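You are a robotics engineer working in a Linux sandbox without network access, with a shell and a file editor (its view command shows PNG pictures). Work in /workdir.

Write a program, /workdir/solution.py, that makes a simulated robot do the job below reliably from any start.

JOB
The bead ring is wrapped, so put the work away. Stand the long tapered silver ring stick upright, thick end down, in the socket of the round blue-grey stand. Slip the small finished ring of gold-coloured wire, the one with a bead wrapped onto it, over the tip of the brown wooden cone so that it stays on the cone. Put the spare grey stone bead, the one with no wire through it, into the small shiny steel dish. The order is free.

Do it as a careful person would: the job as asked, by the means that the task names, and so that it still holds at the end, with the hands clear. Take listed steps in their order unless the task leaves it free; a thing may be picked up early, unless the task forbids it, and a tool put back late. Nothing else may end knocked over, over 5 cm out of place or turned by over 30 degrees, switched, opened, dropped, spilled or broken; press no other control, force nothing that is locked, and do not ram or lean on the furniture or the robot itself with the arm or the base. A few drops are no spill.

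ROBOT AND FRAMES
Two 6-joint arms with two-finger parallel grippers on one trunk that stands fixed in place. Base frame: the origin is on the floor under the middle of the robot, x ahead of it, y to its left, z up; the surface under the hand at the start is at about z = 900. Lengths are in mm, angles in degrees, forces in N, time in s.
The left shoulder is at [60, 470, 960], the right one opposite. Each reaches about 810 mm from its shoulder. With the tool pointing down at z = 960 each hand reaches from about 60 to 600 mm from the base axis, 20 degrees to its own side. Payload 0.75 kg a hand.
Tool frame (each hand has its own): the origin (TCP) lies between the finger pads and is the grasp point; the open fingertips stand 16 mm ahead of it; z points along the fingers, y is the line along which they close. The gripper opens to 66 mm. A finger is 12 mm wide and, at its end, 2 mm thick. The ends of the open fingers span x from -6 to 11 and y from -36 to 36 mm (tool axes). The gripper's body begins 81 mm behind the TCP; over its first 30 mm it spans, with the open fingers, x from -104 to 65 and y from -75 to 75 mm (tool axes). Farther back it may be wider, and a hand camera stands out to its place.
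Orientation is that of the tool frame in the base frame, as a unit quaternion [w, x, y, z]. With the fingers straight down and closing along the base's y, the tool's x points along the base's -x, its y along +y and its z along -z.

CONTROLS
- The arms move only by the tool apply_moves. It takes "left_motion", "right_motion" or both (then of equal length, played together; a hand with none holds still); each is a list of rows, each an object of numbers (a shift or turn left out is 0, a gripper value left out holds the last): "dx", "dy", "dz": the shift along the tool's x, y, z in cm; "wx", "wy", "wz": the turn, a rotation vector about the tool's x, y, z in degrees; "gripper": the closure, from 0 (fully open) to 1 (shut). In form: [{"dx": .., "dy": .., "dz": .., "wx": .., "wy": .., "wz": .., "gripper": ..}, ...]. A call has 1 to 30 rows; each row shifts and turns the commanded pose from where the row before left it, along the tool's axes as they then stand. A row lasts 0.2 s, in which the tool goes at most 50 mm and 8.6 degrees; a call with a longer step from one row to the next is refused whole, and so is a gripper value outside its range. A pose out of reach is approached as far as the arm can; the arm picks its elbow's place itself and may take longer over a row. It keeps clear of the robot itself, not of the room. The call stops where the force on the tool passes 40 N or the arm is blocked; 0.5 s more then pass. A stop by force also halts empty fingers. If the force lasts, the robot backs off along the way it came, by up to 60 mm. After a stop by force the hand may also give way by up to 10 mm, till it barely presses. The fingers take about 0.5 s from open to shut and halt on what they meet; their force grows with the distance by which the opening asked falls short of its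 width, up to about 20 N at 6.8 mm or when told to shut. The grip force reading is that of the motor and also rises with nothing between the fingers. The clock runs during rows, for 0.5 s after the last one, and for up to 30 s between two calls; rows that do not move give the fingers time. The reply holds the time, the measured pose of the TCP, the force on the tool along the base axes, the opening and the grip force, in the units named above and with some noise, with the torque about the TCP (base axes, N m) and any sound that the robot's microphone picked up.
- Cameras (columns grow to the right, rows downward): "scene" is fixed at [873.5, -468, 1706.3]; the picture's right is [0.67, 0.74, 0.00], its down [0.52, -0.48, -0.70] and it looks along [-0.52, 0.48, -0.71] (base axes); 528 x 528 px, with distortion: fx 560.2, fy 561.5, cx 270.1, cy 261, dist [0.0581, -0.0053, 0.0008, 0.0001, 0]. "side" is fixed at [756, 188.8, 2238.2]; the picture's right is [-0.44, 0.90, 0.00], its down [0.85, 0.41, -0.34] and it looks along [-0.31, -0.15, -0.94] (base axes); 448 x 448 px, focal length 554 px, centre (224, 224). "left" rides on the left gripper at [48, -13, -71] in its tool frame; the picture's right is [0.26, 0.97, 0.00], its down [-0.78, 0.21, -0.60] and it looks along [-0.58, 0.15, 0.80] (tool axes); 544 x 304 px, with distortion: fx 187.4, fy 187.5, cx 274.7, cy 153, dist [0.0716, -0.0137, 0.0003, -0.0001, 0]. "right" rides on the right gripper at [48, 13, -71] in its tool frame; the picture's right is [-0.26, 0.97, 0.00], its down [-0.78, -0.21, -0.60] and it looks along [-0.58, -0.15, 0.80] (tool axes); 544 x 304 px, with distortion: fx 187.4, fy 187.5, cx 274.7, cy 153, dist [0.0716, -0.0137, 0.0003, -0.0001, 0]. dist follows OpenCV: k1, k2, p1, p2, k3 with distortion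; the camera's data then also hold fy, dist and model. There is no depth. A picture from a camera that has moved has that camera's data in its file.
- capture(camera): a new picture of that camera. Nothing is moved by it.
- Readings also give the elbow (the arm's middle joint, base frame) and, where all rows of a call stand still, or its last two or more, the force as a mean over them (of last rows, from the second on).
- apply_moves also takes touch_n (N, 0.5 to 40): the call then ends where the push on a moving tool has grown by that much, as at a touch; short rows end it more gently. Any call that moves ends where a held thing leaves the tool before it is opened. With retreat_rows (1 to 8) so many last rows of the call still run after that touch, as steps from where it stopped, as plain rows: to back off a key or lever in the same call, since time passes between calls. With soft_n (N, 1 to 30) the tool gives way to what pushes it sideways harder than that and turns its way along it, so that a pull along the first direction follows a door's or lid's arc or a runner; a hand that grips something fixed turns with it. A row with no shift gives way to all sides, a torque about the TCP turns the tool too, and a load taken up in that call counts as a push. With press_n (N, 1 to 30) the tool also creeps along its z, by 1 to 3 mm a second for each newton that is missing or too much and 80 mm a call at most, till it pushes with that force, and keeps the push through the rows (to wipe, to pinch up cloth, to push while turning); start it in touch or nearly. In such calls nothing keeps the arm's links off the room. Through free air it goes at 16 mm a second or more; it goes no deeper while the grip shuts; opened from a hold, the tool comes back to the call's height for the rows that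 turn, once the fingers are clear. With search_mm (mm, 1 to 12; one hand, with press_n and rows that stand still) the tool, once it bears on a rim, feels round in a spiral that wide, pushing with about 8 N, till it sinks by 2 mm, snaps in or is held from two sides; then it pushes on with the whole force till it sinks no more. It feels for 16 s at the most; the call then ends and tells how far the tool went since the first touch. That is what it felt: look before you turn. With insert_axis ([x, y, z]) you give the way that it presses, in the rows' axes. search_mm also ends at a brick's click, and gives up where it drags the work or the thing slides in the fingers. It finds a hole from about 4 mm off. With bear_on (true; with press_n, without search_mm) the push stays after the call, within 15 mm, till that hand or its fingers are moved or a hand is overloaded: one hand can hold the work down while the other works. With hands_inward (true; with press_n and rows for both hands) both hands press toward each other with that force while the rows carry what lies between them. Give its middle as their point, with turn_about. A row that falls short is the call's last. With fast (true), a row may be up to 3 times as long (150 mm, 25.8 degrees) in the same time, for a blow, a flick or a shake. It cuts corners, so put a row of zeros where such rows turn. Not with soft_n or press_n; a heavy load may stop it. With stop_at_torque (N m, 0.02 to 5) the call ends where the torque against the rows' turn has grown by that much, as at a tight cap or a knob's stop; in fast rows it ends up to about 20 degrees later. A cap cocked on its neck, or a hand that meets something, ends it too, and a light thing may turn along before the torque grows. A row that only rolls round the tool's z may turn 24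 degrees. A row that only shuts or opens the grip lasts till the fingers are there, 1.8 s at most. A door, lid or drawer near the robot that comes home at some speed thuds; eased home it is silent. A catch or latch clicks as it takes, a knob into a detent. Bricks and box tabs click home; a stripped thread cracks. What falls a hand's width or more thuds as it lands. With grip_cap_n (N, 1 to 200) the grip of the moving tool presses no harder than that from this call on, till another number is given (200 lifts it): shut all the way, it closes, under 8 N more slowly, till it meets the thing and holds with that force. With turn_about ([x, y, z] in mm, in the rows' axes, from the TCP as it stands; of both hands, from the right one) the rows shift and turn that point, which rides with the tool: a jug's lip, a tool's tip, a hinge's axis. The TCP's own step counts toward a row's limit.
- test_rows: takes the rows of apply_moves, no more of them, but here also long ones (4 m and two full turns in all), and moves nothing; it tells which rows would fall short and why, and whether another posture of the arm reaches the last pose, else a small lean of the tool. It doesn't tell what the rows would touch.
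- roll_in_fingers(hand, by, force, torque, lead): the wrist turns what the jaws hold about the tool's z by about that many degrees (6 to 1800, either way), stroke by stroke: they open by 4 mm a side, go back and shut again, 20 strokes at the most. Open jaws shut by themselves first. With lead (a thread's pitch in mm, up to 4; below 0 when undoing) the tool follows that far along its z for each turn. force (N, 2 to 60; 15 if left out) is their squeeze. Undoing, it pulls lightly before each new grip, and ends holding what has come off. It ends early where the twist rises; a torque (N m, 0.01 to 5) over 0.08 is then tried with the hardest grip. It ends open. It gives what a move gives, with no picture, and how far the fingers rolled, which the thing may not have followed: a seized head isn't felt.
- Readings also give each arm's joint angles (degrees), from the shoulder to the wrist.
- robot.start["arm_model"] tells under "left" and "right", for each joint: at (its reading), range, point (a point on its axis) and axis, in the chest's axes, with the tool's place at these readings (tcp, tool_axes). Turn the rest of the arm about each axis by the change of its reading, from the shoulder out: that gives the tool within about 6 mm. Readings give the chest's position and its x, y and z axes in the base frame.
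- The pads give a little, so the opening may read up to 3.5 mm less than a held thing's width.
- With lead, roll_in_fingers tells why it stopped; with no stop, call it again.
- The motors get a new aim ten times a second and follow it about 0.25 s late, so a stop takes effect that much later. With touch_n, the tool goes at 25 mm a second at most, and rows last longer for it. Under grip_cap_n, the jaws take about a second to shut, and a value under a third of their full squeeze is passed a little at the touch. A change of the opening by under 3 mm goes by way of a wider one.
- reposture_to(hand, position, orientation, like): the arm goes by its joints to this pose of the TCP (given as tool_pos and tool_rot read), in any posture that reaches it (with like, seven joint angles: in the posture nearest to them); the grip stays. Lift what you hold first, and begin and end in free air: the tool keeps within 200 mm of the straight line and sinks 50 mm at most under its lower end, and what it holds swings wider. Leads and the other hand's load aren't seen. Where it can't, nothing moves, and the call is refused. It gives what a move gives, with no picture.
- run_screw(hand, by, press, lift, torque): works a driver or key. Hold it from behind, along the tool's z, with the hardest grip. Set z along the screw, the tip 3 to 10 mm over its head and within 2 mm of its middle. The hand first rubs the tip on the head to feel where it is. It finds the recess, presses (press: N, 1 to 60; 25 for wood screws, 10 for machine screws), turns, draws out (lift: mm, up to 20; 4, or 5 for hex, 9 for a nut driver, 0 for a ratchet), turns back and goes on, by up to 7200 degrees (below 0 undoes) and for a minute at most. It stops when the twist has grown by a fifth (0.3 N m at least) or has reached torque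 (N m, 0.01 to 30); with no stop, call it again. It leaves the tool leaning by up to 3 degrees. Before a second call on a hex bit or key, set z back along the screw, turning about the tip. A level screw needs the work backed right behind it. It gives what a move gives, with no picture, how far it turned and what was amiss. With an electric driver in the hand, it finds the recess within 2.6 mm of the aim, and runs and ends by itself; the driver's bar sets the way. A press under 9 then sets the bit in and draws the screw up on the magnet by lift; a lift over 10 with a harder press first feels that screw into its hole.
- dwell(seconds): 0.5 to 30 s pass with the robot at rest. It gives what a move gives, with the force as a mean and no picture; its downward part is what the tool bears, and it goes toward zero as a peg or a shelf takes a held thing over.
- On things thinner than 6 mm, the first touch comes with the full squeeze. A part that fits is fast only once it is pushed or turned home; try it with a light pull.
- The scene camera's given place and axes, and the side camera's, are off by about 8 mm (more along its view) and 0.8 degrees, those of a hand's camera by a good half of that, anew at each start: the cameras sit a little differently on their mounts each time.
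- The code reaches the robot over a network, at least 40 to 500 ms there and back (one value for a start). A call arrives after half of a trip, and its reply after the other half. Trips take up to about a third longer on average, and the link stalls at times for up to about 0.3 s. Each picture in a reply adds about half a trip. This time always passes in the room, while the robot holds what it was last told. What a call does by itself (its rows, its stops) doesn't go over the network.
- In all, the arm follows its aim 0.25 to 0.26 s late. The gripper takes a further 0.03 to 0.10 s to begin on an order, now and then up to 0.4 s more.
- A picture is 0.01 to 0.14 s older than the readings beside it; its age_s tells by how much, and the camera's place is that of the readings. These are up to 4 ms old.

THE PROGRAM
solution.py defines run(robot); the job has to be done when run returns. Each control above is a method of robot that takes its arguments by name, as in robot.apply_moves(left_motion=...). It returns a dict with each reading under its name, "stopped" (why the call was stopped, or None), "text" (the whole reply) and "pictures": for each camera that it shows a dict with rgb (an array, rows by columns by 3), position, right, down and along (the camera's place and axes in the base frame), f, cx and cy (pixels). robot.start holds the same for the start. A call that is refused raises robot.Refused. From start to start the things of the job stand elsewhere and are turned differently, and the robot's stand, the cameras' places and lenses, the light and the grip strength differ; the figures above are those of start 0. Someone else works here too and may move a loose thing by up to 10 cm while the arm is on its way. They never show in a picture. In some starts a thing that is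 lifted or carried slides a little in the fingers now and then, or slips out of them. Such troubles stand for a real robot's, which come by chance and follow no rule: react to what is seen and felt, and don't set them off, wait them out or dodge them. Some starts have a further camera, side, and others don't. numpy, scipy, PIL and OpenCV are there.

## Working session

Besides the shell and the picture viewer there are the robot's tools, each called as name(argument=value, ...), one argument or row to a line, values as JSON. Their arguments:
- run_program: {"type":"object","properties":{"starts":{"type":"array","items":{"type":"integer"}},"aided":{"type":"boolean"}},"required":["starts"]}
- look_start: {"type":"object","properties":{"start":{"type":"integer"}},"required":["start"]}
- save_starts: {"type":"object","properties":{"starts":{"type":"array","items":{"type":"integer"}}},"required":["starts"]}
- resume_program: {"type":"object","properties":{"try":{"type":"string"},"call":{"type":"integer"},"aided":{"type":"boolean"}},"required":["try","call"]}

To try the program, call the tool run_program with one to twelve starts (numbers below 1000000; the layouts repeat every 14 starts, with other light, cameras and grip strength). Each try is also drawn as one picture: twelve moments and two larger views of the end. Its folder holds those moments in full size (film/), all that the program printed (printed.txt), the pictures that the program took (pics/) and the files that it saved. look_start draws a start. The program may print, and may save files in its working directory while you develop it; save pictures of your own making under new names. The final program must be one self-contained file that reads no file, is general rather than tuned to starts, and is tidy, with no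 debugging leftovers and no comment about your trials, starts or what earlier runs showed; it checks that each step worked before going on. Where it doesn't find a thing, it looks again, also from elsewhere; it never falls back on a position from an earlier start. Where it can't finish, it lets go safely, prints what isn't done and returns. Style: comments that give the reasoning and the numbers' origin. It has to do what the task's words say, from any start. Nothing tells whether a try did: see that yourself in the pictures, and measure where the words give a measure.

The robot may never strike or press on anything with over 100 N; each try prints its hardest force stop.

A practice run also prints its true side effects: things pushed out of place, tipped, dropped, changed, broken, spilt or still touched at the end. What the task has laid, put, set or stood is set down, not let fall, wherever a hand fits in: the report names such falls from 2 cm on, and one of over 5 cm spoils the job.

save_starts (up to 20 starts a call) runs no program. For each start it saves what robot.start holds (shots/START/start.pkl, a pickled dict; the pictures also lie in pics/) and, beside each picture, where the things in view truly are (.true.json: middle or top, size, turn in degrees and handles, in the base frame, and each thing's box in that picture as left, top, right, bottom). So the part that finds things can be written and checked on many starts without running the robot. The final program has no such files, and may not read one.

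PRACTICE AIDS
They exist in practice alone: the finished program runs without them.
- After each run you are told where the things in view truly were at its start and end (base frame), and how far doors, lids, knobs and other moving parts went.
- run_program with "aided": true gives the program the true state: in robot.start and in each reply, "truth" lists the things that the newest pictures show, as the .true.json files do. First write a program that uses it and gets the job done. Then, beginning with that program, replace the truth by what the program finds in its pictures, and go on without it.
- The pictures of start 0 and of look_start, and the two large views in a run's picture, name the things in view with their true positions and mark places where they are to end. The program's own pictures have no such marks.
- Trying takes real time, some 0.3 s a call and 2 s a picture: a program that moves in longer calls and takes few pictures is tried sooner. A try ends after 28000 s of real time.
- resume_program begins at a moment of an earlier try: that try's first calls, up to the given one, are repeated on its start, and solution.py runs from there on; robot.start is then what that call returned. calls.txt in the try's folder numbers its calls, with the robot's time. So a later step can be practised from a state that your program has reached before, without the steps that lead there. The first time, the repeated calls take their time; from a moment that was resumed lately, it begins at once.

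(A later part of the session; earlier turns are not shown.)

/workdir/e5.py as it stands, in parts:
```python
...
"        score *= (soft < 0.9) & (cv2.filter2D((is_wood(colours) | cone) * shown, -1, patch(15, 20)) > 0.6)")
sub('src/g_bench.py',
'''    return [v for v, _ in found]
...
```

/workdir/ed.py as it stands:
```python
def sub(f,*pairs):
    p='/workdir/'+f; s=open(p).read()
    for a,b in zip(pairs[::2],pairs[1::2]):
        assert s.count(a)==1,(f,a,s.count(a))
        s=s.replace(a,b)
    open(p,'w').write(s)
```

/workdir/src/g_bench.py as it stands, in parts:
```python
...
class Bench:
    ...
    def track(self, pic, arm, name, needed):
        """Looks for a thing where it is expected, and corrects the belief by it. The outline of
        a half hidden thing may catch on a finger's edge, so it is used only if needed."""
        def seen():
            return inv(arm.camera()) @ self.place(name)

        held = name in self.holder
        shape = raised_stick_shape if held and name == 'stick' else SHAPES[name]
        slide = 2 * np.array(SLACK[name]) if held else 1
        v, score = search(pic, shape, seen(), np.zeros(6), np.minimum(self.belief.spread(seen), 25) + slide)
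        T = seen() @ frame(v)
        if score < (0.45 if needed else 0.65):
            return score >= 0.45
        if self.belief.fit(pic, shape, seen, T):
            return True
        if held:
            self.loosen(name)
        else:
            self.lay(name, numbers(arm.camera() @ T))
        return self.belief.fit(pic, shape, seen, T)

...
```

```bash
cd /workdir && cat src/h_jobs.py
```

```text
# ---------------------------------------------------------------- taking and letting go

# Openings at which a thing is held: its widths, less the 3.5 mm that the pads may give.
WIDTHS = dict(bead=(1.2, 16), ring=(15, 24), stick=(14, 27))


def holds(arm, name):
    return WIDTHS[name][0] < arm.gap < WIDTHS[name][1]


def check_hold(arm, name):
    if not holds(arm, name):
        raise Trouble(f'the {name} is not in the fingers')


def fetch(bench, name, goal):
    """Finds a lying thing and returns the arm that reaches both it and its goal best."""
    if goal not in bench.belief:
        bench.inspect(goal)
    bench.inspect(name, near=bench.where(goal))
    return bench.nearest(bench.where(name), bench.where(goal))


def make_room(bench, arm, name):
    """Slides what a small thing has come to lie against 30 mm away from it; only once, as nothing
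    may end 5 cm out of place. The fingers push from inside the dish, or from beside a neck."""
    gaps = {post: bench.apart(post, bench.where(name)) - POSTS[post][0][0] for post in POSTS if post not in bench.slid}
    if min(gaps.values(), default=np.inf) > 30:
        return
    post = min(gaps, key=gaps.get)
    x, y, _ = bench.where(post) - bench.where(name)
    yaw = np.degrees(np.arctan2(y, x))
    # The opening, the fingertips' height, and how far they go before they touch.
    arm.opening, height, slack = dict(dish=(0, 12, 29), cone=(42, 15, 9), stand=(58, 21, 8))[post]

    def astride(tilt, turn):
        return raised(pose(bench.where(post)), height) @ aim(yaw + 90 + turn, tilt) @ pose(-TIP)

    start = bench.approach(arm, post, astride, leans(20, (0, 180), True), 75)()
    arm.line(start, step=8)
    bench.slid.add(post)
    arm.line(pose((30 + slack) * heading(yaw)) @ start, step=4, free=False)
    arm.line(raised(pose(30 * heading(yaw)) @ start, 75), step=8)
    bench.belief.reset(post, (5, 5, 0.3, 0, 0, 0), bench.belief[post] + np.r_[30 * heading(yaw), 0, 0, 0])
    bench.inspect(name, arm)


def grasp(bench, arm, name, target, choices, opening, force=200):
    """Closes the fingers on a lying thing, once a look shows it between them."""
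    arm.opening = opening
    if name in SMALL and bench.choose(arm, target, choices, (0, 35), name) is None:
        make_room(bench, arm, name)
        arm.opening = opening
    goal = bench.approach(arm, name, target, choices, 35)
    for beyond in (4, 6, 8, 8):
        arm.line(raised(goal(), 14))
        arm.settle(raised(goal(), 14), 1.5)
        # The small things are held by the very tips, so the bench itself sets their height.
        arm.line(raised(goal(), 0 if name == 'stick' else -beyond), step=5, free=False)
        arm.follow([arm.q], free=False)
        seen = bench.look(arm, name)
        off = np.r_[(inv(arm.tool()) @ goal())[:2, 3], (arm.tool() - goal())[2, 3]]
        if not seen or norm(off) > 15:
            raise Trouble(f'the {name} has moved')
        if (np.abs(off) < ((5, 3.5, 6) if name == 'stick' else (2, 3.5, 3))).all():
            break
        arm.line(raised(arm.tool(), 14))
    else:
        raise Trouble(f'the fingers do not come to the {name}')
    arm.grip(0, force)
    bench.hold(name, arm)
    check_hold(arm, name)


def lift(arm, name, height):
    arm.line(raised(arm.tool(), height), step=10)
    check_hold(arm, name)


def let_go(bench, arm, name, extra, rise):
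    """Opens the fingers by so much more than the thing needs, and lifts them off it."""
    check_hold(arm, name)
    bench.release(name)
    arm.grip(arm.gap + extra)
    arm.line(raised(arm.tool(), rise))


def confirm(bench, arm, goal, within, *names):
    """Looks once more, since a thing may be moved, or slide in the fingers, at any time."""
    if not bench.look(arm, *names):
        raise Trouble(f'the {" or the ".join(names)} is out of sight')
    if norm((goal() - arm.tool())[:2, 3]) > within:
        raise Trouble(f'the hand is not over the {names[0]}')


def pinch(x, y, yaw, tilt):
    """The fingertips stand on the bench; leaning, their 10 mm wide ends need to be higher.
    Near the bench's edge the outer side is tipped up, so that no finger hooks on to the edge."""
    return (pose((x, y, TABLE + 5 * abs(np.sin(np.radians(tilt)))), (0, 2.5 * (x < EDGE + 35), 0))
            @ aim(yaw, tilt) @ pose(-TIP))


# ---------------------------------------------------------------- the bead

def take_bead(bench):
    def across(tilt, turn):
        x, y, _, _, _, yaw = bench.belief['bead']
        return pinch(x, y, yaw + turn, tilt)

    arm = fetch(bench, 'bead', 'dish')
    choices = [(cost, (tilt, turn + half)) for half in (0, 180)
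               for cost, (tilt, turn) in leans(30, (0, 25, -25, 90), True)]
    grasp(bench, arm, 'bead', across, choices, 32, force=6)  # squeezed hard, the round bead flips over
    lift(arm, 'bead', 25)
    return True


def put_bead(bench, arm):
    def inside(tilt, turn):
        """The fingertips are 4 mm over the dish's floor, which is 4 mm thick."""
        X = bench.where('dish')
        return raised(pose(X), 8) @ aim(arm.azimuth(X) + turn, tilt) @ pose(-TIP)

    goal = bench.approach(arm, 'dish', inside, leans(30, range(-90, 91, 30)), 45)
    arm.line(goal(), step=8, free=False)
    confirm(bench, arm, goal, 12, 'dish')
    let_go(bench, arm, 'bead', 14, 45)


def bead_in_dish(bench):
    pic = bench.inspect('dish')
    floor = raised(pose(bench.where('dish')), 7)
    # The bead scores over 0.7; the edge of the bare floor, which fits half its outline, about 0.5.
    return finds(pic, lambda eye: bead_shape(eye, shade_edge), floor, (22, 22, 0, 0, 0, 90))[1] > 0.62


# ---------------------------------------------------------------- the ring

def take_ring(bench):
    def across(tilt, turn):
        """The fingers take the loop from both sides, which leaves its hole free. They shut
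        alongside the wire's tail, which sticks out sideways from the stone, and 1 mm shy of it."""
        x, y, _ = carry(bench.place('ring'), [(-1, 0, 0)])[0]
        return pinch(x, y, bench.belief['ring'][5] + 180 + turn, tilt)

    arm = fetch(bench, 'ring', 'cone')
    grasp(bench, arm, 'ring', across, leans(30, (0, 180), True), 36, force=10)
    lift(arm, 'ring', 25)
    bench.look(arm, 'ring')
    return True


def put_ring(bench, arm):
    def around(tilt, turn):
        """The loop is 26 mm below the cone's tip, and 10 mm over where the cone fills it."""
        X, loop = bench.where('cone'), bench.belief['ring'][:3]
        return raised(pose(X), 52) @ aim(arm.azimuth(X) + turn, tilt) @ pose(-loop)

    goal = bench.approach(arm, 'cone', around, leans(50, range(-90, 91, 30)), 50)
    arm.line(raised(goal(), 34))
    arm.settle(raised(goal(), 34), 1.2)
    confirm(bench, arm, goal, 10, 'cone', 'ring')
    arm.settle(raised(goal(), 34), 1.2)
    arm.line(goal(), step=5, free=False)
    confirm(bench, arm, goal, 7, 'cone')
    let_go(bench, arm, 'ring', 16, 45)


def ring_on_cone(bench):
    hanging = shifted(lambda eye: [(*stone((3, 7.5, 5.5), eye), grey_edge, 0)], STONE - 1)

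    def wire(eye):
        X, tangent = circle(LOOP, 0, 36, eye)
        front = unit(X[:, :2]) @ unit(eye[:2]) > 0.3
        return [(X[front], tangent[front], bright_line, 0.7)]

    def shows(pic):
        """The cone hides either the stone or the wire's free side. Together they score over 0.5,
        a bare cone under 0.3."""
        cone = pose(bench.where('cone'))
        return pic and (finds(pic, hanging, raised(cone, 38), (1.5, 1.5, 6, 0, 0, 180))[1]
                        + finds(pic, wire, raised(cone, 42), (1.5, 1.5, 8, 10, 10, 0))[1]) > 0.4

    if shows(bench.inspect('cone')):
        return True
    X = bench.where('cone')[:2]
    return bool(shows(bench.view('cone', X, bench.other(bench.nearest(X)))))


# ---------------------------------------------------------------- the stick

# The socket is only 2 mm wider than the stick, which is no more than the arm's own error. Leaning
# by 16 degrees, the stick dips the low edge of its end into the mouth with 5 mm to spare.
LEAN = 16


def across_stick(T, along=0, tilt=0, turn=0):
    """A grip on the stick at the pose T, with its axis 6.5 mm up between the fingers.
    Unturned, the thick end is on the camera's side, which goes down as the hand leans."""
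    return pose(carry(T, [(along, 0, 0)])[0]) @ aim(numbers(T)[5] + turn, tilt) @ pose((0, 0, 6.5) - TIP)


def draw_near(bench, arm):
    """Draws the stick over the bench to where the hand reaches its balance point from above."""
    choices = [(cost + turn / 30 + (along + 75) / 30, (along, tilt, turn))
               for cost, (tilt, _) in leans(40, (0,), True) for turn in (0, 180) for along in (-75, 0, 70)]
    grasp(bench, arm, 'stick', lambda *grip: across_stick(bench.place('stick'), *grip), choices, 52)
    lying, start = bench.place('stick'), raised(arm.tool(), 8)

    def move(length, angle, turn):
        shift = length * heading(numbers(lying)[5] + angle)
        return pose(start[:3, 3] + shift, (0, 0, turn)) @ pose(-start[:3, 3])

    def way(length, angle, turn):
        """The hand's poses on the way, and then its grip, with 20 mm of reach to spare."""
        grip = raised(across_stick(move(length, angle, turn) @ lying), 60)
        return [*(move(t * length, angle, t * turn) @ start for t in np.linspace(0.2, 1, 5)),
                pose(20 * heading(arm.azimuth(grip[:3, 3]))) @ grip]

    # Lengthwise is best, as the stick then sweeps the least of the bench.
    choices = [(length * (1 + 2 * abs(heading(angle)[1])) / 10 + abs(turn) / 2, (length, angle, turn))
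               for length in range(0, 320, 15) for angle in range(0, 360, 15) for turn in range(-90, 91, 30)
               if on_bench(carry(move(length, angle, turn) @ lying, SPINE) - (55, 0, 0)).all()]
    choice = bench.choose(arm, way, choices, skip='stick')
    if choice is None:
        raise Trouble('there is no room to draw the stick near')
    arm.line(start, step=5)
    arm.line(move(*choice) @ start, step=15)
    arm.line(move(*choice) @ raised(start, -8), step=4, free=False)
    let_go(bench, arm, 'stick', 28, 35)
    bench.lay('stick', bench.belief['stick'])


def take_stick(bench):
    def balanced():
        """Held there, the heavy stick doesn't swing round in the fingers."""
        return across_stick(bench.place('stick'))

    bench.inspect('stand')
    arm = fetch(bench, 'stick', 'stand')
    if bench.choose(arm, balanced, [(0, ())], (0, 60), 'stick') is None:
        draw_near(bench, arm)
        bench.look(arm, 'stick')
    grasp(bench, arm, 'stick', balanced, [(0, ())], 50)
    lift(arm, 'stick', 50)
    return True


def watch(bench, eyes, yaw):
    """Brings a hand's camera to look at the socket from the side, along about that heading."""
    def view(tilt, turn, back):
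        return raised(pose(bench.where('stand') - back * heading(yaw + turn)), 150) @ aim(yaw + turn, tilt)

    choice = bench.choose(eyes, view, [(abs(tilt - 40) / 5 + abs(turn) / 5 + (back - 105) / 10, (tilt, turn, back))
                                       for tilt in range(25, 56, 5) for turn in range(-40, 41, 10) for back in (105, 135)])
    if choice is None:
        raise Trouble('there is no place from which to watch the stand')
    eyes.opening = 66
    eyes.travel(view(*choice))
    return True


def put_stick(bench, arm):
    """The holding hand's camera can't see the socket, so the other hand watches."""
    eyes, outward = bench.other(arm), np.sign(arm.shoulder[1])

    def over(turn, lean, aside, height):
        """The hand is level and the stick leans away from the watcher. Its thick end is that
        high over the mouth, and that far aside of it the way it leans."""
        X, held, up = bench.where('stand'), frame(bench.belief['stick']), (0, 0, 1)
        level, side = aim(arm.azimuth(X) + turn, 90), outward * heading(arm.azimuth(X) + turn + 90)
        askew = np.cross((level @ held)[:3, 0], up) + 1e-9
        plumb = pose(turn=np.degrees(np.arcsin(norm(askew))) * unit(askew)) @ level
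        return pose(X + aside * side + (0, 0, RIM + height), lean * np.cross(up, side)) @ plumb @ pose(-end(held))

    def end(T):
        return carry(T, SPINE)[0]

    def offset():
        """From the middle of the mouth to the thick end, after a new look at both."""
        before = bench.where('stand')
        check_hold(arm, 'stick')
        if not bench.look(eyes, 'stand', 'stick'):
            eyes.line(eyes.tool() @ pose((0, 0, -50)))
            raise Trouble('the stand or the stick is out of sight')
        if norm(bench.where('stand') - before) > 20:
            raise Trouble('the stand has moved')
        return end(bench.place('stick')) - bench.where('stand') - (0, 0, RIM)

    def push(lean, aside, height):
        arm.line(over(turn, lean, aside, height), step=3, free=False)
        # The stand is loose and gives way, and the stick may turn and slide in the fingers.
        bench.belief.blur('stand', (2, 2, 0, 0, 0, 0))
        bench.belief.blur('stick', (1.5, 0, 0.5, 0, 1.5, 0))

    def check_depth(least):
        x, y, z = offset()
        if -z < least or np.hypot(x, y) > 7:
            raise Trouble('the stick has not gone into the socket')

    choice = bench.choose(arm, lambda turn: [over(turn, LEAN, 0, 35), over(turn, 0, 0, FLOOR - RIM)],
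                          [(abs(turn) / 10, (turn,)) for turn in range(-40, 41, 10)], skip='stand')
    if choice is None:
        raise Trouble('the stand is out of reach')
    turn = choice[0]
    yaw = arm.azimuth(bench.where('stand')) + turn
    bench.park(eyes)
    arm.travel(over(turn, LEAN, -3.5, 35), speed=4)
    for apart in (155, 110):  # two lines of sight fix the depth too
        watch(bench, eyes, yaw + outward * apart)
        offset()
    for height in (12, 4, 4, 4, 4):
        arm.line(over(turn, LEAN, -3.5, height), step=8)
        arm.settle(over(turn, LEAN, -3.5, height), 0.8, end(frame(bench.belief['stick'])))
        miss = offset() + 3.5 * outward * heading(yaw + 90)
        if height == 4 and abs(miss @ heading(yaw)) < 1.2 and abs(miss @ heading(yaw + 90)) < 2.5:
            break
    # The low edge goes in and against the far wall, which centres it; then the high edge follows.
    # The heights asked lie some 3 mm too deep, since the joints' friction holds the hand back.
    for aside, height in ((-3.5, -3), (3, -4), (3, -8), (1, -12)):
        push(LEAN, aside, height)
    check_depth(3)
    push(0, 0, -22)
    check_depth(12)
    for beyond in (4, 10, 16):
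        push(0, 0, FLOOR - RIM - beyond)
        if offset()[2] < FLOOR - RIM + 5:
            break
    else:
        raise Trouble('the stick does not reach the floor of the socket')
    arm.follow([arm.q], free=False)
    bench.release('stick')
    arm.grip(66)
    arm.line(arm.tool() @ pose((0, 0, -70)), step=12)


def stick_stands(bench):
    """Looks from the side, first with the hand that watched: it points the more downward."""
    if 'stand' not in bench.belief:
        return False
    verdict = None
    for eyes in sorted(bench.arms, key=lambda arm: arm.tool()[2, 2]):
        bench.park(bench.other(eyes))
        pic = attempt(bench, watch, eyes, eyes.azimuth(bench.where('stand'))) and bench.look(eyes, 'stand')
        upright = frame((*bench.where('stand')[:2], TABLE + FLOOR + BALANCE, 0, -90, 0))
        # The stick scores over 0.7 there, an empty stand under 0.4.
        if pic:
            verdict = finds(pic, raised_stick_shape, upright, (10, 1.5, 1.5, 0, 1, 1))[1] > 0.5
        if verdict:
            break
    return verdict


# ---------------------------------------------------------------- the whole job

def recover(bench):
    """Gets the hands away from what they were at. A thing no longer felt has fallen."""
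    for name, arm in list(bench.holder.items()):
        arm.follow([arm.q], free=False)  # gives the fingers time to shut
        bench.loosen(name)
        if not holds(arm, name):
            bench.release(name)
    for arm in bench.arms:
        T = arm.tool()
        if arm in bench.holder.values():
            arm.line(raised(T, np.clip(TABLE + 180 - T[2, 3], 0, 60)), step=10)
        elif not bench.parked(arm):
            arm.line(T @ pose((0, 0, -50)))


def put_back(bench, name):
    """Lays a held thing down where it was taken from."""
    arm = bench.holder[name]
    bench.park(bench.other(arm))
    arm.travel(raised(arm.taken, 40), speed=4)
    arm.line(arm.taken, step=5, free=False)
    let_go(bench, arm, name, 20, 40)


def attempt(bench, step, *arguments):
    """The step's result, or None if it went wrong."""
    try:
        return step(bench, *arguments)
    except (Trouble, bench.robot.Refused) as why:
        print('Trouble:', why)
        if step is not recover:
            attempt(bench, recover)


def survey(bench):
    """Finds all that stands in the way. Both hands look at the stand, which ties their readings
    together for the work that they share there."""
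    left, right = bench.arms
    for name, arm in (('cone', None), ('stand', left), ('stand', right), ('stick', None), ('dish', None)):
        attempt(bench, Bench.inspect, name, arm)


def work(bench, name, take, put, done):
    """Puts one thing away. True once a look has shown it in its place; None if none can tell."""
    for again in range(5):
        if again and name not in bench.holder:  # something isn't where it was thought to be
            if name in bench.belief:
                bench.lay(name, bench.belief[name])
            survey(bench)
        if name in bench.holder or attempt(bench, take):
            for _ in range(3):
                if name in bench.holder:
                    attempt(bench, put, bench.holder[name])
        if name in bench.holder:
            attempt(bench, put_back, name)
            continue
        # Unless a look shows that it is not there, the hands must not go searching over its place.
        verdicts = (attempt(bench, done) for _ in range(3))
        verdict = next((verdict for verdict in verdicts if verdict is not None), None)
        if verdict is None or verdict:
            return verdict
    return False


def run(robot):
    bench = Bench(robot)
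    survey(bench)
    # The stick comes last, since standing it is 30 cm tall and in the way of the arms.
    for job, *steps in (('the bead into the dish', 'bead', take_bead, put_bead, bead_in_dish),
                        ('the ring on to the cone', 'ring', take_ring, put_ring, ring_on_cone),
                        ('the stick into its socket', 'stick', take_stick, put_stick, stick_stands)):
        if bench.holder or not work(bench, *steps):
            print('Not done, or not seen to be:', job)
    for arm in bench.arms:
        attempt(bench, Bench.park, arm)
```

```bash
cd /workdir && cat src/a_head.py src/b_picture.py src/c_shapes.py
```

```text
import cv2
import numpy as np
from scipy.ndimage import maximum_filter1d
from scipy.spatial.transform import Rotation

TABLE = 900.0  # the height of the bench
EDGE = 230.0   # x of its near edge


def unit(v):
    return v / np.linalg.norm(v, axis=-1, keepdims=True)


def pose(place=(0, 0, 0), turn=(0, 0, 0)):
    """4 x 4 pose from a place and a rotation vector (degrees)."""
    T = np.eye(4)
    T[:3, :3] = cv2.Rodrigues(np.radians(np.array(turn, float)))[0]
    T[:3, 3] = place
    return T


def frame(v):
    """4 x 4 pose(s) from x, y, z and the turns about x, then y, then z."""
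    v = np.asarray(v, float)
    T = np.zeros(v.shape[:-1] + (4, 4))
    T[..., :3, :3] = Rotation.from_euler('xyz', v[..., 3:], degrees=True).as_matrix()
    T[..., :3, 3] = v[..., :3]
    T[..., 3, 3] = 1
    return T


def numbers(T):
    """The inverse of frame()."""
    return np.r_[T[:3, 3], Rotation.from_matrix(T[:3, :3]).as_euler('xyz', degrees=True)]


def turn_of(T):
    return Rotation.from_matrix(T[:3, :3]).as_rotvec(degrees=True)


def carry(T, X):
    """Points X (n x 3) carried by the pose(s) T."""
    return np.asarray(X, float) @ T[..., :3, :3].swapaxes(-1, -2) + T[..., None, :3, 3]


def heading(yaw):
    return np.array([np.cos(np.radians(yaw)), np.sin(np.radians(yaw)), 0])


def wrap(angle):
    return (angle + 180) % 360 - 180


inv = np.linalg.inv
norm = np.linalg.norm


class Picture:
    """A picture with its lens. Its pose is the given one until something better is known."""

    def __init__(self, data):
        axes = np.array([data['right'], data['down'], data['along']]).T
        self.pose = pose(data['position'], Rotation.from_matrix(axes).as_rotvec(degrees=True))
        self.f = np.array([data['f'], data.get('fy', data['f'])])
        self.centre = np.array([data['cx'], data['cy']]) - 0.5  # pixel 0 spans 0 to 1
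        self.dist = np.array(data.get('dist', np.zeros(5)), float)
        rgb = np.asarray(data['rgb'], np.float32) + 4  # keeps ratios calm in black parts
        self.size = np.array(rgb.shape[1::-1])
        # All colours are taken relative to the wood, which cancels exposure and colour cast.
        # The wood is the median of the yellower half of what lies on the bench, as far as that
        # isn't overexposed. Where it is, its red and green are restored from its blue.
        grid = np.mgrid[:self.size[0]:4, :self.size[1]:4].reshape(2, -1).T
        seen = rgb[grid[:, 1], grid[:, 0]][on_bench(self.on_plane(grid, TABLE))]
        seen = seen if len(seen) > 50 else rgb.reshape(-1, 3)
        yellowness, sound = seen[:, 1] - seen[:, 2], seen[:, 0] < 255
        count = max(40, np.sum(sound & (yellowness >= np.median(yellowness))))
        relative = rgb / np.median(seen[np.argsort(-yellowness * sound)[:count]], axis=0)
        share = (rgb >= 255) * np.clip((235 - rgb[..., 2:]) / 60, 0, 1)  # white highlights stay white
        self.rgb = cv2.GaussianBlur(relative + share * np.maximum(relative[..., 2:] - relative, 0), (0, 0), 0.6)

    def bend(self, x, y):
        k1, k2, p1, p2, k3 = self.dist
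        r2 = np.minimum(x * x + y * y, 3.5)  # the polynomial folds back beyond the corners
        k = r2 * (k1 + r2 * (k2 + r2 * k3))
        return x * k + 2 * p1 * x * y + p2 * (r2 + 2 * x * x), y * k + p1 * (r2 + 2 * y * y) + 2 * p2 * x * y

    def pixels(self, Y):
        """Pixels of points given in the camera's own axes."""
        depth = np.maximum(Y[..., 2], 1e-3)
        x, y = Y[..., 0] / depth, Y[..., 1] / depth
        dx, dy = self.bend(x, y)
        return np.stack([x + dx, y + dy], -1) * self.f + self.centre

    def project(self, X):
        return self.pixels(carry(inv(self.pose), np.atleast_2d(X)))

    def on_plane(self, uv, z):
        """Where the pixels' rays meet the level plane at height z; far off if they don't."""
        x0, y0 = x, y = np.moveaxis((np.asarray(uv, float) - self.centre) / self.f, -1, 0)
        for _ in range(6):
            dx, dy = self.bend(x, y)
            x, y = x0 - dx, y0 - dy
        ray = np.stack([x, y, np.ones_like(x)], -1) @ self.pose[:3, :3].T
        return self.pose[:3, 3] + ray * ((z - self.pose[2, 3]) / np.minimum(ray[..., 2:], -1e-3))

    def shows(self, uv, margin=2):
        return ((uv >= margin) & (uv <= self.size - 1 - margin)).all(-1)

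    def sample(self, uv):
        at = np.clip(uv, -9, 9999).astype(np.float32).reshape(-1, uv.shape[-2], 2)
        out = cv2.remap(self.rgb, at, None, cv2.INTER_LINEAR, borderMode=cv2.BORDER_REPLICATE)
        return out.reshape(uv.shape[:-1] + (3,))


def on_bench(X):
    """The part of the bench that the arms reach (810 mm from shoulders at x = 60)."""
    return (X[..., 0] > 190) & (X[..., 0] < 830) & (np.abs(X[..., 1]) < 640)


def tones(rgb):
    """Lightness, blueness and redness of colours relative to the wood (1, 0, 0 for wood)."""
    r, g, b = np.moveaxis(rgb, -1, 0)
    return (r + g) / 2, (b - g) / (b + g), (r - g) / (r + g)



# ---------------------------------------------------------------- what the things look like
# A shape, seen from a given eye point, is a list of curves (points, tangents, cue, half width
# in mm). Tangents run so that tangent x line of sight points out of the thing. A cue rates the
# colours inside, on and outside the curve; 1 is a clear match. Sizes are in mm, measured from
# close pictures; profiles list radius and height.

BALANCE = 110.0  # from the stick's thick end to its centre of mass, by its volume: its origin
STAND = np.array([(45, 0), (45, 10.1), (22, 15), (20.8, 17), (20.8, 58.6), (18.5, 60)])
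RIM, FLOOR = 60, 12    # the heights of the mouth and the floor of its socket
CONE = np.array([(27, 0), (27, 6.1), (13.5, 8), (3.5, 76.2), (1.5, 77.6)])
STICK = np.array([(11.3, 0), (12.5, 1.2), (12.5, 69), (11.8, 73), (5.6, 290)]) - (0, BALANCE)
GROOVE = 71 - BALANCE  # the dark groove, 3 mm wide, behind the stick's handle
LOOP, STONE = 9.9, 13.5  # the radius of the ring's loop, and from its middle to the stone's


def light(c):
    return (c[..., 0] + c[..., 1]) / 2


def yellow(c):
    """0.5 for the wood and 0 for any grey, so that highlights don't show."""
    return c[..., 0] - c[..., 2] / 2


def is_wood(c):
    lightness, blue, red = tones(c)
    return (lightness > 0.42) & (blue < 0.15) & (red < 0.08)


def dark_edge(inner, on, outer):
    """In green, even the brown cone is darker than the wood."""
    return (outer[..., 1] - inner[..., 1]) / 0.2


def shade_edge(inner, on, outer):
    """A fifth darker than its surroundings, whatever they are."""
    return (1 - light(inner) / light(outer)) / 0.2


def grey_edge(inner, on, outer):
    """Bare wood counts against it; a black finger that hides it counts as nothing."""
    return (0.9 * yellow(outer) - yellow(inner)) / 0.08


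def rim_edge(inner, on, outer):
    """As grey_edge, but as keen in the shadow beside the dish as in the light."""
    return grey_edge(inner, on, outer) * 0.45 / np.maximum(yellow(outer), 0.2)


def any_edge(inner, on, outer):
    return norm(outer - inner, axis=-1) / 0.15


def wire_line(inner, on, outer):
    """The gold wire may be lighter or darker than the wood."""
    return norm(on - (inner + outer) / 2, axis=-1) / 0.1


def dark_line(inner, on, outer):
    return (np.minimum(light(inner), light(outer)) - light(on)) / 0.1


def bright_line(inner, on, outer):
    return (light(on) - np.maximum(light(inner), light(outer))) / 0.1


def facing(X, tangent, outward, eye):
    side = np.sign((np.cross(tangent, X - eye) * outward).sum(-1, keepdims=True))
    return X, tangent * np.where(side == 0, 1, side)


def circle(radius, z, count, eye):
    a = np.linspace(0, 2 * np.pi, count, endpoint=False)
    out = np.c_[np.cos(a), np.sin(a), 0 * a]
    return facing(out * radius + [0, 0, z], np.cross([0, 0, 1], out), out, eye)


def flank(profile, i, angle, step, eye):
    """The straight line at that angle on the i-th section of a turned solid."""
    out = np.array([np.cos(angle), np.sin(angle), 0])
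    a, b = (out * r + [0, 0, z] for r, z in profile[i:i + 2])
    count = max(1, int((b - a)[2] / step))
    share = (np.arange(count)[:, None] + 0.5) / count
    return facing(a + share * (b - a), np.tile(unit(b - a), (count, 1)), out, eye)


def joined(curves):
    return [np.concatenate(part) for part in zip(*curves)]


def silhouette(profile, eye, step=3.5):
    """The outline of a solid turned about z, with points about step mm apart."""
    curves = [circle(r, z, max(12, int(6.3 * r / step)), eye) for r, z in profile]
    slopes = np.diff(profile[:, 0]) / np.diff(profile[:, 1])
    at_eye = profile[:-1, 0] + slopes * (eye[2] - profile[:-1, 1])  # each section's radius there
    for i, c in enumerate(at_eye / max(norm(eye[:2]), 1e-6)):
        if abs(c) < 1:
            curves += [flank(profile, i, np.arctan2(eye[1], eye[0]) + s * np.arccos(c), step, eye)
                       for s in (1, -1)]
    X, tangent = joined(curves)
    # A point is on the outline if the ray that passes just outside it misses every section.
    d = X + 0.02 * step * unit(np.cross(tangent, X - eye)) - eye
    hit = np.zeros(len(X), bool)
    for i, (slope, r) in enumerate(zip(slopes, at_eye)):
        a = d[:, 0] ** 2 + d[:, 1] ** 2 - (slope * d[:, 2]) ** 2
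        b = d[:, :2] @ eye[:2] - r * slope * d[:, 2]
        near, far = np.sort((profile[i:i + 2, 1:] - eye[2]) / (d[:, 2] + 1e-9), axis=0)
        for t in (near, far, np.clip(-b / (a + 1e-12), near, far)):
            hit |= (t > 0) & (a * t * t + 2 * b * t + eye[:2] @ eye[:2] < r * r)
    return X[~hit], tangent[~hit]


def stone(radii, eye):
    """The outline of a bead, which is a superellipsoid of power 2.7. It is small enough to take
    the rays as parallel: each point is the farthest one in a direction square to them."""
    sight, dual = unit(-eye), 2.7 / 1.7
    side = unit(np.cross(sight, (0.3, 0.5, 0.8)))
    a = np.linspace(0, 2 * np.pi, 40, endpoint=False)[:, None]
    out = np.cos(a) * side + np.sin(a) * np.cross(sight, side)
    share = np.abs(out * radii) / norm(out * radii, dual, axis=1, keepdims=True)
    return np.sign(out) * radii * share ** (dual - 1), np.cross(sight, out)


def stand_shape(eye):
    return [(*silhouette(STAND, eye), dark_edge, 0)]


def socket_shape(eye):
    return [(*circle(13.5, RIM, 32, eye), shade_edge, 0)]


def cone_shape(eye):
    return [(*silhouette(CONE, eye), dark_edge, 0)]


def dish_shape(eye):
    """The outer wall mirrors the wood and the inside the room, so only the rim stands out."""
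    return [(*circle(42, 29, 72, eye), rim_edge, 0)]


def bead_shape(eye, cue=grey_edge):
    return [(*stone((7.5, 5.5, 3), eye), cue, 0)]


def shifted(shape, x):
    return lambda eye: [(X + (x, 0, 0), *rest) for X, *rest in shape(eye - (x, 0, 0))]


def ring_shape(eye):
    """The origin is in the middle of the loop; the stone stands on edge, towards x."""
    X, tangent = circle(LOOP, 0, 40, eye)
    free = X[:, 0] < 7
    eye = eye - (STONE, 0, 0)
    B, along = stone((3, 7.5, 5.5), eye)
    outer = np.cross(along, unit(B - eye))[:, 0] > -0.3
    return [(X[free], tangent[free], wire_line, 0.7), (B[outer] + (STONE, 0, 0), along[outer], grey_edge, 0)]


def near_arc(radius, z, eye):
    """The third of a circle round a solid that faces the eye."""
    X, tangent = circle(radius, z, 36, eye)
    front = unit(X[:, :2]) @ unit(eye[:2]) > 0.5
    return facing(X[front], tangent[front], np.array([0, 0, -1]), eye)


def along_x(curves):
    """Turns a solid's z axis into the x axis, along which the stick runs."""
    return [(np.roll(X, 1, 1), np.roll(tangent, 1, 1), *rest) for X, tangent, *rest in curves]


def lying_stick_shape(eye):
    """The stick's sides mirror the wood, so what shows is the grey band between the two lines
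    where it mirrors the horizon, half way from the eye's direction. The band's square end and
    the groove tell the thick end."""
    eye = np.roll(eye, -1)
    angle, across = np.arctan2(eye[1], eye[0]), np.cross(unit(eye * [1, 1, 0]), [0, 0, 1])
    band = joined(facing(*flank(STICK, i, (angle + horizon) / 2, step, eye), across * side, eye)
                  for i, step in ((1, 5), (3, 9)) for horizon, side in ((0, 1), (np.pi, -1)))
    end = [part[np.abs(near_arc(1, 0, eye)[0] @ across) < 0.6] for part in near_arc(12.5, -BALANCE, eye)]
    return along_x([(*band, grey_edge, 1.5), (*end, grey_edge, 1.5), (*near_arc(11.5, GROOVE, eye), dark_line, 1.5)])


def raised_stick_shape(eye):
    eye = np.roll(eye, -1)
    return along_x([(*silhouette(STICK, eye), any_edge, 0), (*near_arc(11.5, GROOVE, eye), dark_line, 1.5)])


def fingers_shape(gap):
    """The three edges of each fingertip that a hand's own camera sees, in the tool frame."""
    edges = np.array([((-10, 2.3, -8.4), (-2.1, 0.25, 14.6)), ((-0.4, 0.15, 16.4), (6.6, 0.2, 16.5)),
                      ((8.9, 1.8, 14.7), (12.4, 7.0, 0.7))]) + (0, gap / 2, 0)
    return [(*joined((np.linspace(a, b, 10) * (1, s, 1), np.tile(unit(b - a) * (s, 1, s), (10, 1)))
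                     for s in (1, -1) for a, b in edges), dark_edge, 0)]
```

```bash
cd /workdir && cat src/d_find.py src/e_belief.py src/f_arm.py; cat dv.sh
```

```text
# ---------------------------------------------------------------- finding things in a picture

def traced(pic, T, X, tangent):
    """Pixels, outward normals and pixels per mm of a curve whose thing has the pose(s) T in the camera."""
    Y = carry(T, X)
    uv = pic.pixels(Y)
    way = pic.pixels(carry(T, X + 0.1 * tangent)) - uv
    return uv, unit(way[..., ::-1] * [1, -1] + 1e-12), pic.f[0] / np.maximum(Y[..., 2:], 20)


def rate(pic, cue, uv, normal, step):
    """How well the colours step pixels to either side match the cue; 0 where that can't be told."""
    seen = pic.shows(uv)
    if cue in (dark_edge, wire_line):  # common inside things too, so they need bare wood around them
        seen &= is_wood(pic.sample(uv + (step + 1.5) * normal))
    return cue(*(pic.sample(uv + k * step * normal) for k in (-1, 0, 1))) * seen


def search(pic, shape, base, start, spread):
    """The pose within about spread of start (both as for frame(), and relative to base, a pose
    in the camera) that matches the picture best, and its score, from 0 to 1."""
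    best, rng = np.array(start, float), np.random.default_rng(0)
    for share, count, step in ((1, 2500, 2.0), (0.35, 500, 1.5), (0.12, 400, 1.2), (0.04, 200, 1.0)):
        tries = best + rng.uniform(-1, 1, (count, 6)) * spread * share
        tries[0] = best
        score, weight, T = np.zeros(count), 0, base @ frame(tries)
        for X, tangent, cue, width in shape(inv(T[0])[:3, 3]):
            shown = np.flatnonzero(pic.shows(pic.pixels(carry(T[0], X))))
            weight += np.sqrt(max(len(shown), len(X) / 2))  # up to half may lie outside the picture
            if len(shown):
                some = shown[::1 + len(shown) // 50]
                uv, normal, scale = traced(pic, T, X[some], tangent[some])
                match = rate(pic, cue, uv, normal, step + width * scale)
                score += np.tanh(match).mean(-1) * np.sqrt(len(shown))
        best = tries[score.argmax()]
    return best, score.max() / weight


def finds(pic, shape, T, spread):
    """The offset from the pose T, in the base frame, at which the shape fits best, and its score."""
    return search(pic, shape, inv(pic.pose) @ T, np.zeros(6), np.array(spread))


def matches(pic, shape, T, reach):
    """The shape's points whose cue is met within reach pixels, the pixels there, and the normals."""
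    offsets, found = np.arange(-reach, reach + 0.01, 0.125), []
    for X, tangent, cue, width in shape(inv(T)[:3, 3]):
        if len(X):
            uv, normal, scale = traced(pic, T, X, tangent)
            match = rate(pic, cue, uv[:, None] + normal[:, None] * offsets[:, None], normal[:, None],
                         1 + width * scale[:, None])
            best = (match * np.exp(-(offsets / reach) ** 2 / 8)).argmax(1)  # of two alike, the nearer
            if cue is any_edge:  # a streak of light inside may be the stronger edge: take the outermost
                peaks = (match > 0.5) & (match == maximum_filter1d(match, 9))
                best = (peaks * np.arange(len(offsets)))[:, :-1].argmax(1)
            met = (match[np.arange(len(uv)), best] > 0.4) & (best > 0) & (best < len(offsets) - 1)
            found.append((X[met], (uv + normal * offsets[best, None])[met], normal[met]))
    return joined(found)


SMALL = ('bead', 'ring')
CELL = 2.0  # mm per cell of the bench's map
MAP = np.moveaxis(np.mgrid[190:830:CELL, -640:640:CELL], 0, -1)


def patch(inner, outer):
    """A mean over a disc or annulus of the map (radii in mm)."""
    n = int(outer / CELL)
    r = CELL * np.hypot(*np.mgrid[-n:n + 1, -n:n + 1])
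    k = ((r >= inner) & (r <= outer)).astype(np.float32)
    return k / k.sum()


def spots(pic, name):
    """Likely places (x, y, yaw) of a thing. The picture is laid on a level map at the thing's
    height, where the thing has its true size, and is filtered for a patch of that size."""
    z = TABLE + {'stand': 10, 'cone': 6, 'dish': 29, 'stick': 14}.get(name, 4)
    uv = pic.project(np.concatenate([MAP, np.full(MAP.shape[:2] + (1,), z)], -1))
    shown = pic.shows(uv).astype(np.float32)
    colours = pic.sample(uv)
    lightness, blue, red = tones(colours)
    grey = np.clip(blue / 0.2, 0, 1) * shown
    yaw = np.zeros_like(grey)
    if name in SMALL:  # a dark speck with nothing as dark around it, and mostly bare wood
        cone = cv2.dilate(cv2.erode(np.uint8(red > 0.07), np.ones((3, 3))), np.ones((5, 5))) > 0  # counts as wood
        soft = cv2.GaussianBlur(np.where(cone, 1, lightness), (0, 0), 1)
        score = (1 - soft / cv2.erode(soft, (patch(15, 17) > 0).astype(np.uint8))) / 0.3
        score *= (soft < 0.9) & (cv2.filter2D((is_wood(colours) | cone) * shown, -1, patch(15, 20)) > 0.6)
    elif name == 'stick':
        score = np.zeros_like(grey)
        offset = np.moveaxis(np.mgrid[-75:76, -75:76], 0, -1) * CELL
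        for angle in range(0, 180, 4):
            along, side = np.abs(np.moveaxis(offset @ pose(turn=(0, 0, angle))[:2, :2], -1, 0))
            band, beside = (along < 145) & (side < 7), (along < 145) & (np.abs(side - 24) < 7)
            response = cv2.filter2D(grey, -1, np.float32(band / band.sum() - 1.5 * beside / beside.sum()))
            yaw[response > score] = angle
            score = np.maximum(score, response)
        score /= 0.5
    else:
        radius = 27 if name == 'cone' else 43
        like = np.clip(red / 0.1, 0, 1) * shown if name == 'cone' else grey
        score = cv2.filter2D(like, -1, patch(0, radius)) - cv2.filter2D(like, -1, patch(radius + 3, radius + 15))
        score /= 0.7
    peaks = (score > 0.35) & (score == cv2.dilate(score, np.ones((21, 21))))
    found = np.c_[MAP[peaks], yaw[peaks]][np.argsort(-score[peaks])][:6]
    if name == 'stick':  # either end may be the thick one
        found = np.array([(*(place[:2] - (145 - BALANCE) * heading(place[2] + turn)[:2]), place[2] + turn)
                          for place in found[:2] for turn in (0, 180)])
    return found


# ---------------------------------------------------------------- what is known, and how well

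class Belief:
    """A Kalman filter over named blocks of six numbers: the things' poses, the cameras' mounts
    and the errors of the joints' readings. Every picture of a known thing calibrates the arm."""

    def __init__(self):
        self.slots, self.known, self.used = {}, set(), set()
        self.x, self.P = np.zeros(0), np.zeros((0, 0))

    def __contains__(self, name):
        return name in self.known

    def __getitem__(self, name):
        self.used.add(name)
        return self.x[self.slots[name]].copy()

    def blur(self, name, sigma, keep=1.0):
        i = self.slots[name]
        self.x[i] *= keep
        self.P[i] *= keep
        self.P[:, i] *= keep
        self.P[i, i] += np.square(sigma)

    def reset(self, name, sigma, value=0):
        self.known.add(name)
        if name not in self.slots:
            self.slots[name] = len(self.x) + np.arange(6)
            self.x, self.P = np.pad(self.x, (0, 6)), np.pad(self.P, (0, 6))
        self.blur(name, sigma, keep=0)
        self.x[self.slots[name]] = value

    def slope(self, f):
        """The value of f, which reads this belief, and its derivatives by all the numbers."""
        self.used = set()
        y = f()
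        H = np.zeros((len(y), len(self.x)))
        for i in np.concatenate([self.slots[name] for name in self.used]):
            self.x[i] += 0.001
            H[:, i] = (f() - y) / 0.001
            self.x[i] -= 0.001
        return y, H

    def spread(self, seen):
        """Three standard deviations of the pose that seen() gives, in its own axes."""
        back = inv(seen())
        H = self.slope(lambda: numbers(back @ seen()))[1]
        return 3 * np.sqrt(np.abs(np.diag(H @ self.P @ H.T)))

    def fit(self, pic, shape, seen, T):
        """Makes seen(), the believed pose of a shape in the camera, agree with the picture,
        where it was found at T. Changes nothing and is False if that is beyond belief."""
        prior, P, found = self.x.copy(), self.P, len(matches(pic, shape, T, 1.5)[0])
        for reach in (3, 2.5, 2, 1.5):
            X, uv, normal = matches(pic, shape, T, reach)
            if len(X) < 8:
                break
            miss, H = self.slope(lambda: ((pic.pixels(carry(seen(), X)) - uv) * normal).sum(-1))
            miss += H @ (prior - self.x)
            # Neighbouring points err alike, so an outline counts as 12 points of 0.35 px, and
            # blur and shadow may swell all of it by some 0.6 px.
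            weight = full = np.full(len(X), 12 / max(len(X), 12) / 0.35 ** 2)
            for _ in range(4):
                swell = weight / (weight.sum() + 0.6 ** -2)
                A = H.T * weight - np.outer(H.T @ weight, swell)
                gain = inv(np.eye(len(P)) + A @ H @ P)
                pull = -gain @ A @ miss
                left = miss + H @ P @ pull
                weight = full / (1 + ((left - swell @ left) / 0.7) ** 2)  # stray edges count less
            self.x = prior + P @ pull
            T = seen()
        # The squared Mahalanobis distance of at most six freedoms passes 28 once in 10000 times.
        # If the belief has dragged the outline off what was found, it has lost many of its points.
        if len(X) < max(8, 0.75 * found) or pull @ P @ pull > 28:
            self.x = prior
            return False
        self.P = (P @ gain + gain.T @ P) / 2
        return True


# ---------------------------------------------------------------- the arms

class Trouble(Exception):
    """A step did not work."""


JOINTS = [0, 1, 3, 4, 5, 6]  # the third of the seven readings stands for no joint
# How far each joint trails its command because of friction, measured by stepping to and fro.
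FRICTION = np.array([0.1, 0.9, 0.42, 0.2, 0.4, 0.45])
# How much of a reading's error changes from posture to posture (degrees), as pictures show it.
PLAY = np.array([0.12, 0.2, 0.2, 0.35, 0.35, 0.45])
TIP = np.array([3.0, 0, 16.5])  # the middle of the fingertips' end edges, in the tool frame


def aim(yaw, tilt=0):
    """The tool points down, then leans towards the heading yaw; its camera is on the low side."""
    return pose(turn=(0, 0, yaw)) @ pose(turn=(0, 180 - tilt, 0))


def raised(T, height):
    return pose((0, 0, height)) @ T


def eased(count):
    """Shares of a way that start and end gently, so that the soft joints don't overshoot."""
    t = np.arange(1, count + 1) / count
    t = (t + t * t * (3 - 2 * t)) / 2
    return np.r_[t[:-1], (3 + np.r_[0, t][-2]) / 4, 1]


class Arm:
    """All poses that go in or out are true ones: the readings plus their believed errors."""

    def __init__(self, bench, side):
        self.bench, self.belief, self.side = bench, bench.belief, side
        start = bench.robot.start
        model = start['arm_model'][side]
        at, point = model['at'], np.array(model['point'])
        self.limits = np.array(model['range'])[JOINTS].T
        self.sense = model['axis'][0][2]  # the left arm mirrors the right one
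        self.shoulder = point[1] + np.round(start['chest position'])
        upper = point[3] - point[1]
        self.lengths = norm([upper, point[5] - point[3], model['tcp'] - point[5]], axis=1)
        self.crook = np.degrees(np.arctan2(upper @ heading(self.sense * at[0]), upper[2])) - at[1]
        # The task puts the errors at some mm and 2 to 6 degrees, mostly in the wrist.
        self.belief.reset(side + ' mount', (2.6, 2.8, 5.3, 0.4, 0.4, 0.4))
        self.belief.reset(side + ' offsets', (0.6, 0.6, 0.6, 2.5, 2, 4.5))
        self.belief.reset(side + ' play', 0)
        self.q = np.zeros(6)
        self.read(start)
        self.command, self.sag, self.opening = self.reading, np.zeros(6), 66
        self.taken = None        # the tool's pose when it last took hold of something
        self.calibrated = False  # whether its camera has had a clear view of its fingertips
        self.mount = inv(self.reading) @ Picture(start['pictures'][side]).pose

    def read(self, reply):
        q = np.array(reply[self.side + '_joint angles'])[JOINTS]
        # The part of the error that comes from play and load is renewed as the arm moves.
        keep = np.exp(-0.02 - np.abs(q - self.q).sum() / 40)
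        self.belief.blur(self.side + ' play', PLAY * np.sqrt(1 - keep * keep), keep)
        self.q, self.gap = q, reply[self.side + '_finger_gap']
        w, x, y, z = reply[self.side + '_tool_rot']
        self.reading = pose(reply[self.side + '_tool_pos'], Rotation.from_quat((x, y, z, w)).as_rotvec(True))

    def forward(self, q):
        upper, fore, hand = self.lengths
        return (pose(self.shoulder, (0, 0, self.sense * q[0])) @ pose(turn=(0, q[1] + self.crook, 0))
                @ pose((0, 0, upper), (0, q[2] - self.crook, 0)) @ pose((0, 0, fore), (0, 0, self.sense * q[3]))
                @ pose(turn=(0, q[4], 0)) @ pose((0, 0, hand), (0, 0, self.sense * q[5])))

    def error(self):
        return self.belief[self.side + ' offsets'] + self.belief[self.side + ' play']

    def joints(self, T, margin=4):
        """The readings at which the tool is at T, or None if a joint is less than margin degrees
        from its end. The elbow keeps farther from straight, where the force reading runs wild."""
        upper, fore, hand = self.lengths
        wrist = T[:3, 3] - hand * T[:3, 2] - self.shoulder
        c = (wrist @ wrist - upper ** 2 - fore ** 2) / (2 * upper * fore)
        if abs(c) > np.cos(np.radians(2.5 * margin)):
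            return None
        elbow, yaw = np.degrees([np.arccos(c), np.arctan2(wrist[1], wrist[0])])
        lean = np.degrees(np.arctan2(norm(wrist[:2]), wrist[2]) - np.arctan2(fore * np.sqrt(1 - c * c), upper + fore * c))
        W = inv(pose(turn=(0, 0, yaw)) @ pose(turn=(0, lean + elbow, 0))) @ T
        twist = np.degrees(np.arctan(W[1, 2] / (W[0, 2] + 1e-12)))  # of two wrist postures the less twisted
        W = pose(turn=(0, 0, -twist)) @ W
        pitch, roll = np.degrees([np.arctan2(W[0, 2], W[2, 2]), np.arctan2(W[1, 0], W[1, 1])])
        s = self.sense
        q = np.array([s * yaw, lean - self.crook, elbow + self.crook, s * twist, pitch, s * roll]) - self.error()
        return q if (q > self.limits[0] + margin).all() and (q < self.limits[1] - margin).all() else None

    def tool(self):
        return self.forward(self.q + self.error()) @ inv(self.forward(self.q)) @ self.reading

    def camera(self):
        return self.tool() @ self.mount @ frame(self.belief[self.side + ' mount'])

    def azimuth(self, X):
        return np.degrees(np.arctan2(X[1] - self.shoulder[1], X[0] - self.shoulder[0]))

    def distance(self, X):
        return norm(X[:2] - self.shoulder[:2])

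    def send(self, rows, **options):
        for i in range(0, len(rows), 30):
            reply = self.bench.robot.apply_moves(**{self.side + '_motion': rows[i:i + 30]}, **options)
            for arm in self.bench.arms:
                arm.read(reply)
            if reply['stopped'] or 'out of reach' in reply['text']:
                # The next rows count from the measured pose, or from the last one that was in reach.
                self.command = self.reading if reply['stopped'] else self.forward(self.q + self.sag)
                raise Trouble(f"the {self.side} arm stopped: {reply['stopped'] or 'out of reach'}")

    def follow(self, path, free=True, **options):
        """Moves the joints along the path. Each command leads by the joint's friction and sag;
        at the end it goes back to the middle, where nothing creeps. The sag is learnt from
        where a move through free air ends."""
        path = np.array([self.q, *path])
        steps = np.diff(path, axis=0)
        way = np.sign(steps) * (np.abs(path[-1] - path[0]) + np.abs(steps) > 0.12)  # readings step by 0.1
        lead = self.sag + 0.85 * FRICTION * way
        rows = []
        for q in (path[0] + lead[0], *(path[1:] + lead), *[path[-1] + lead[-1]] * 2, *[path[-1] + self.sag] * 2):
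            goal = self.forward(q)
            step = inv(self.command) @ goal
            count = int(max(norm(step[:3, 3]) / 49, norm(turn_of(step)) / 8.5)) + 1  # the rows' limits
            for k in range(count):
                shift, turn = (inv(self.command) @ goal)[:3, 3] / (count - k), turn_of(step) / count
                rows.append(dict(zip(('dx', 'dy', 'dz', 'wx', 'wy', 'wz'), np.r_[shift / 10, turn].tolist())))
                self.command = self.command @ pose(shift, turn)
        rows[0]['gripper'] = 1 - self.opening / 66
        self.send(rows, **options)
        if free:
            self.sag = np.clip(self.sag - 0.6 * np.clip(self.q - path[-1], -1, 1), -2.5, 2.5)

    def line(self, T, step=20, **options):
        """Straight to T, step mm a row."""
        now = self.tool()
        shift, turn = T[:3, 3] - now[:3, 3], turn_of(inv(now) @ T)
        shares = eased(int(max(norm(shift) / step, norm(turn) / 6)) + 1)
        path = [self.joints(pose(t * shift) @ now @ pose(turn=t * turn), 1) for t in shares]
        if any(q is None for q in path):
            raise Trouble(f'the {self.side} arm cannot go straight there')
        self.follow(path, **options)

    def settle(self, T, within, point=TIP, tries=3):
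        """Corrects what a move has left, till that point of the tool is within so many mm of its
        aim. Height matters less, and the shoulder's friction makes it the hardest to set."""
        for _ in range(tries):
            if norm((carry(self.tool(), [point]) - carry(T, [point])) * (1, 1, 0.2)) < within:
                return
            self.line(T)

    def travel(self, T, speed=6):
        """To T by the joints, speed degrees a row, in the lowest arc that clears the things."""
        goal = self.joints(T, 1)
        if goal is None:
            raise Trouble(f'the {self.side} arm cannot reach there')
        if goal[4] * self.q[4] < 0:  # the wrist passes through straight, which it can't do fast
            speed = 4

        def arc(lift):
            count = np.abs(goal - self.q).max() / speed, norm((T - self.tool())[:3, 3]) / (5 * speed)
            t = eased(int(max(count) + 2 * lift / speed) + 2)[:, None]
            return self.q + t * (goal - self.q) + np.minimum(1, 2 - 4 * np.abs(t - 0.5)) * [0, -lift, 0, 0, lift, 0]

        def room(path):
            return self.bench.room(self, np.array([self.forward(q + self.error()) for q in path]))

        needed = min(15, room([self.q, goal]) - 1)
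        path = max((arc(lift) for lift in (0, 3, 6, 10, 15, 22)), key=lambda path: min(room(path), needed))
        if room(path) < min(0, needed - 5):
            raise Trouble(f'the {self.side} arm has no clear way')
        self.follow(path)

    def grip(self, opening, force=200):
        self.opening = min(opening, 66)
        self.send([{'gripper': 1 - self.opening / 66}, {'dx': 0.0}, {'dx': 0.0}], grip_cap_n=force)

    def hull(self):
        """Points on the hand, in the tool frame: fingers and camera as the pictures show them,
        body and wrist as the task gives them."""
        half = (self.opening or self.gap) / 2
        fingers = [(TIP[0] + sx * (5 + 0.34 * back), sy * (half + 2 + 0.25 * back), TIP[2] - back)
                   for back in range(0, 90, 12) for sx in (-1, 0, 1) for sy in (-1, 0, 1)]
        camera = self.mount[:3, 3] + np.mgrid[-22:23:22, -22:23:22, -23:1:23].reshape(3, -1).T @ self.mount[:3, :3].T
        body = np.mgrid[-104:65:8j, -75:75:7j, -111:-81:2j].reshape(3, -1).T
        wrist = np.mgrid[-40:40:3j, -40:40:3j, -230:-130:4j].reshape(3, -1).T
        return np.vstack([fingers, camera, body, wrist])
#!/bin/bash
# compact view of dev.txt
sed -E 's/ res=\[[^]]*\] sag=\[[^]]*\]//; s/ +/ /g; s/(stand|dish|cone):-?0\.[0-3][0-9] ?//g' runs/$1/dev.txt | cut -c1-200
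```

```bash
cd /workdir && cp -r src src_v6 && python3 - <<'E'
from ed import sub
sub('src/g_bench.py', """        if score < (0.45 if needed else 0.65):
            return score >= 0.45
""", """        least = 0.3 if name == 'dish' else 0.45  # bare wood scores below 0 as a rim, and about 0 as an outline
        if score < (least if needed else 0.65):
            return score >= least
""")
E
./build.sh dev && tail -5 solution.py && grep -n crowd solution.py | head
```

```text
1534 solution.py
        if BENCH:
            b = BENCH[-1].belief
            for n, i in b.slots.items(): print(n, b[n], np.sqrt(np.abs(np.diag(b.P)[i])))
        print('CPU', _time.process_time())
        pickle.dump(LOG, open('log.pkl', 'wb'))
```

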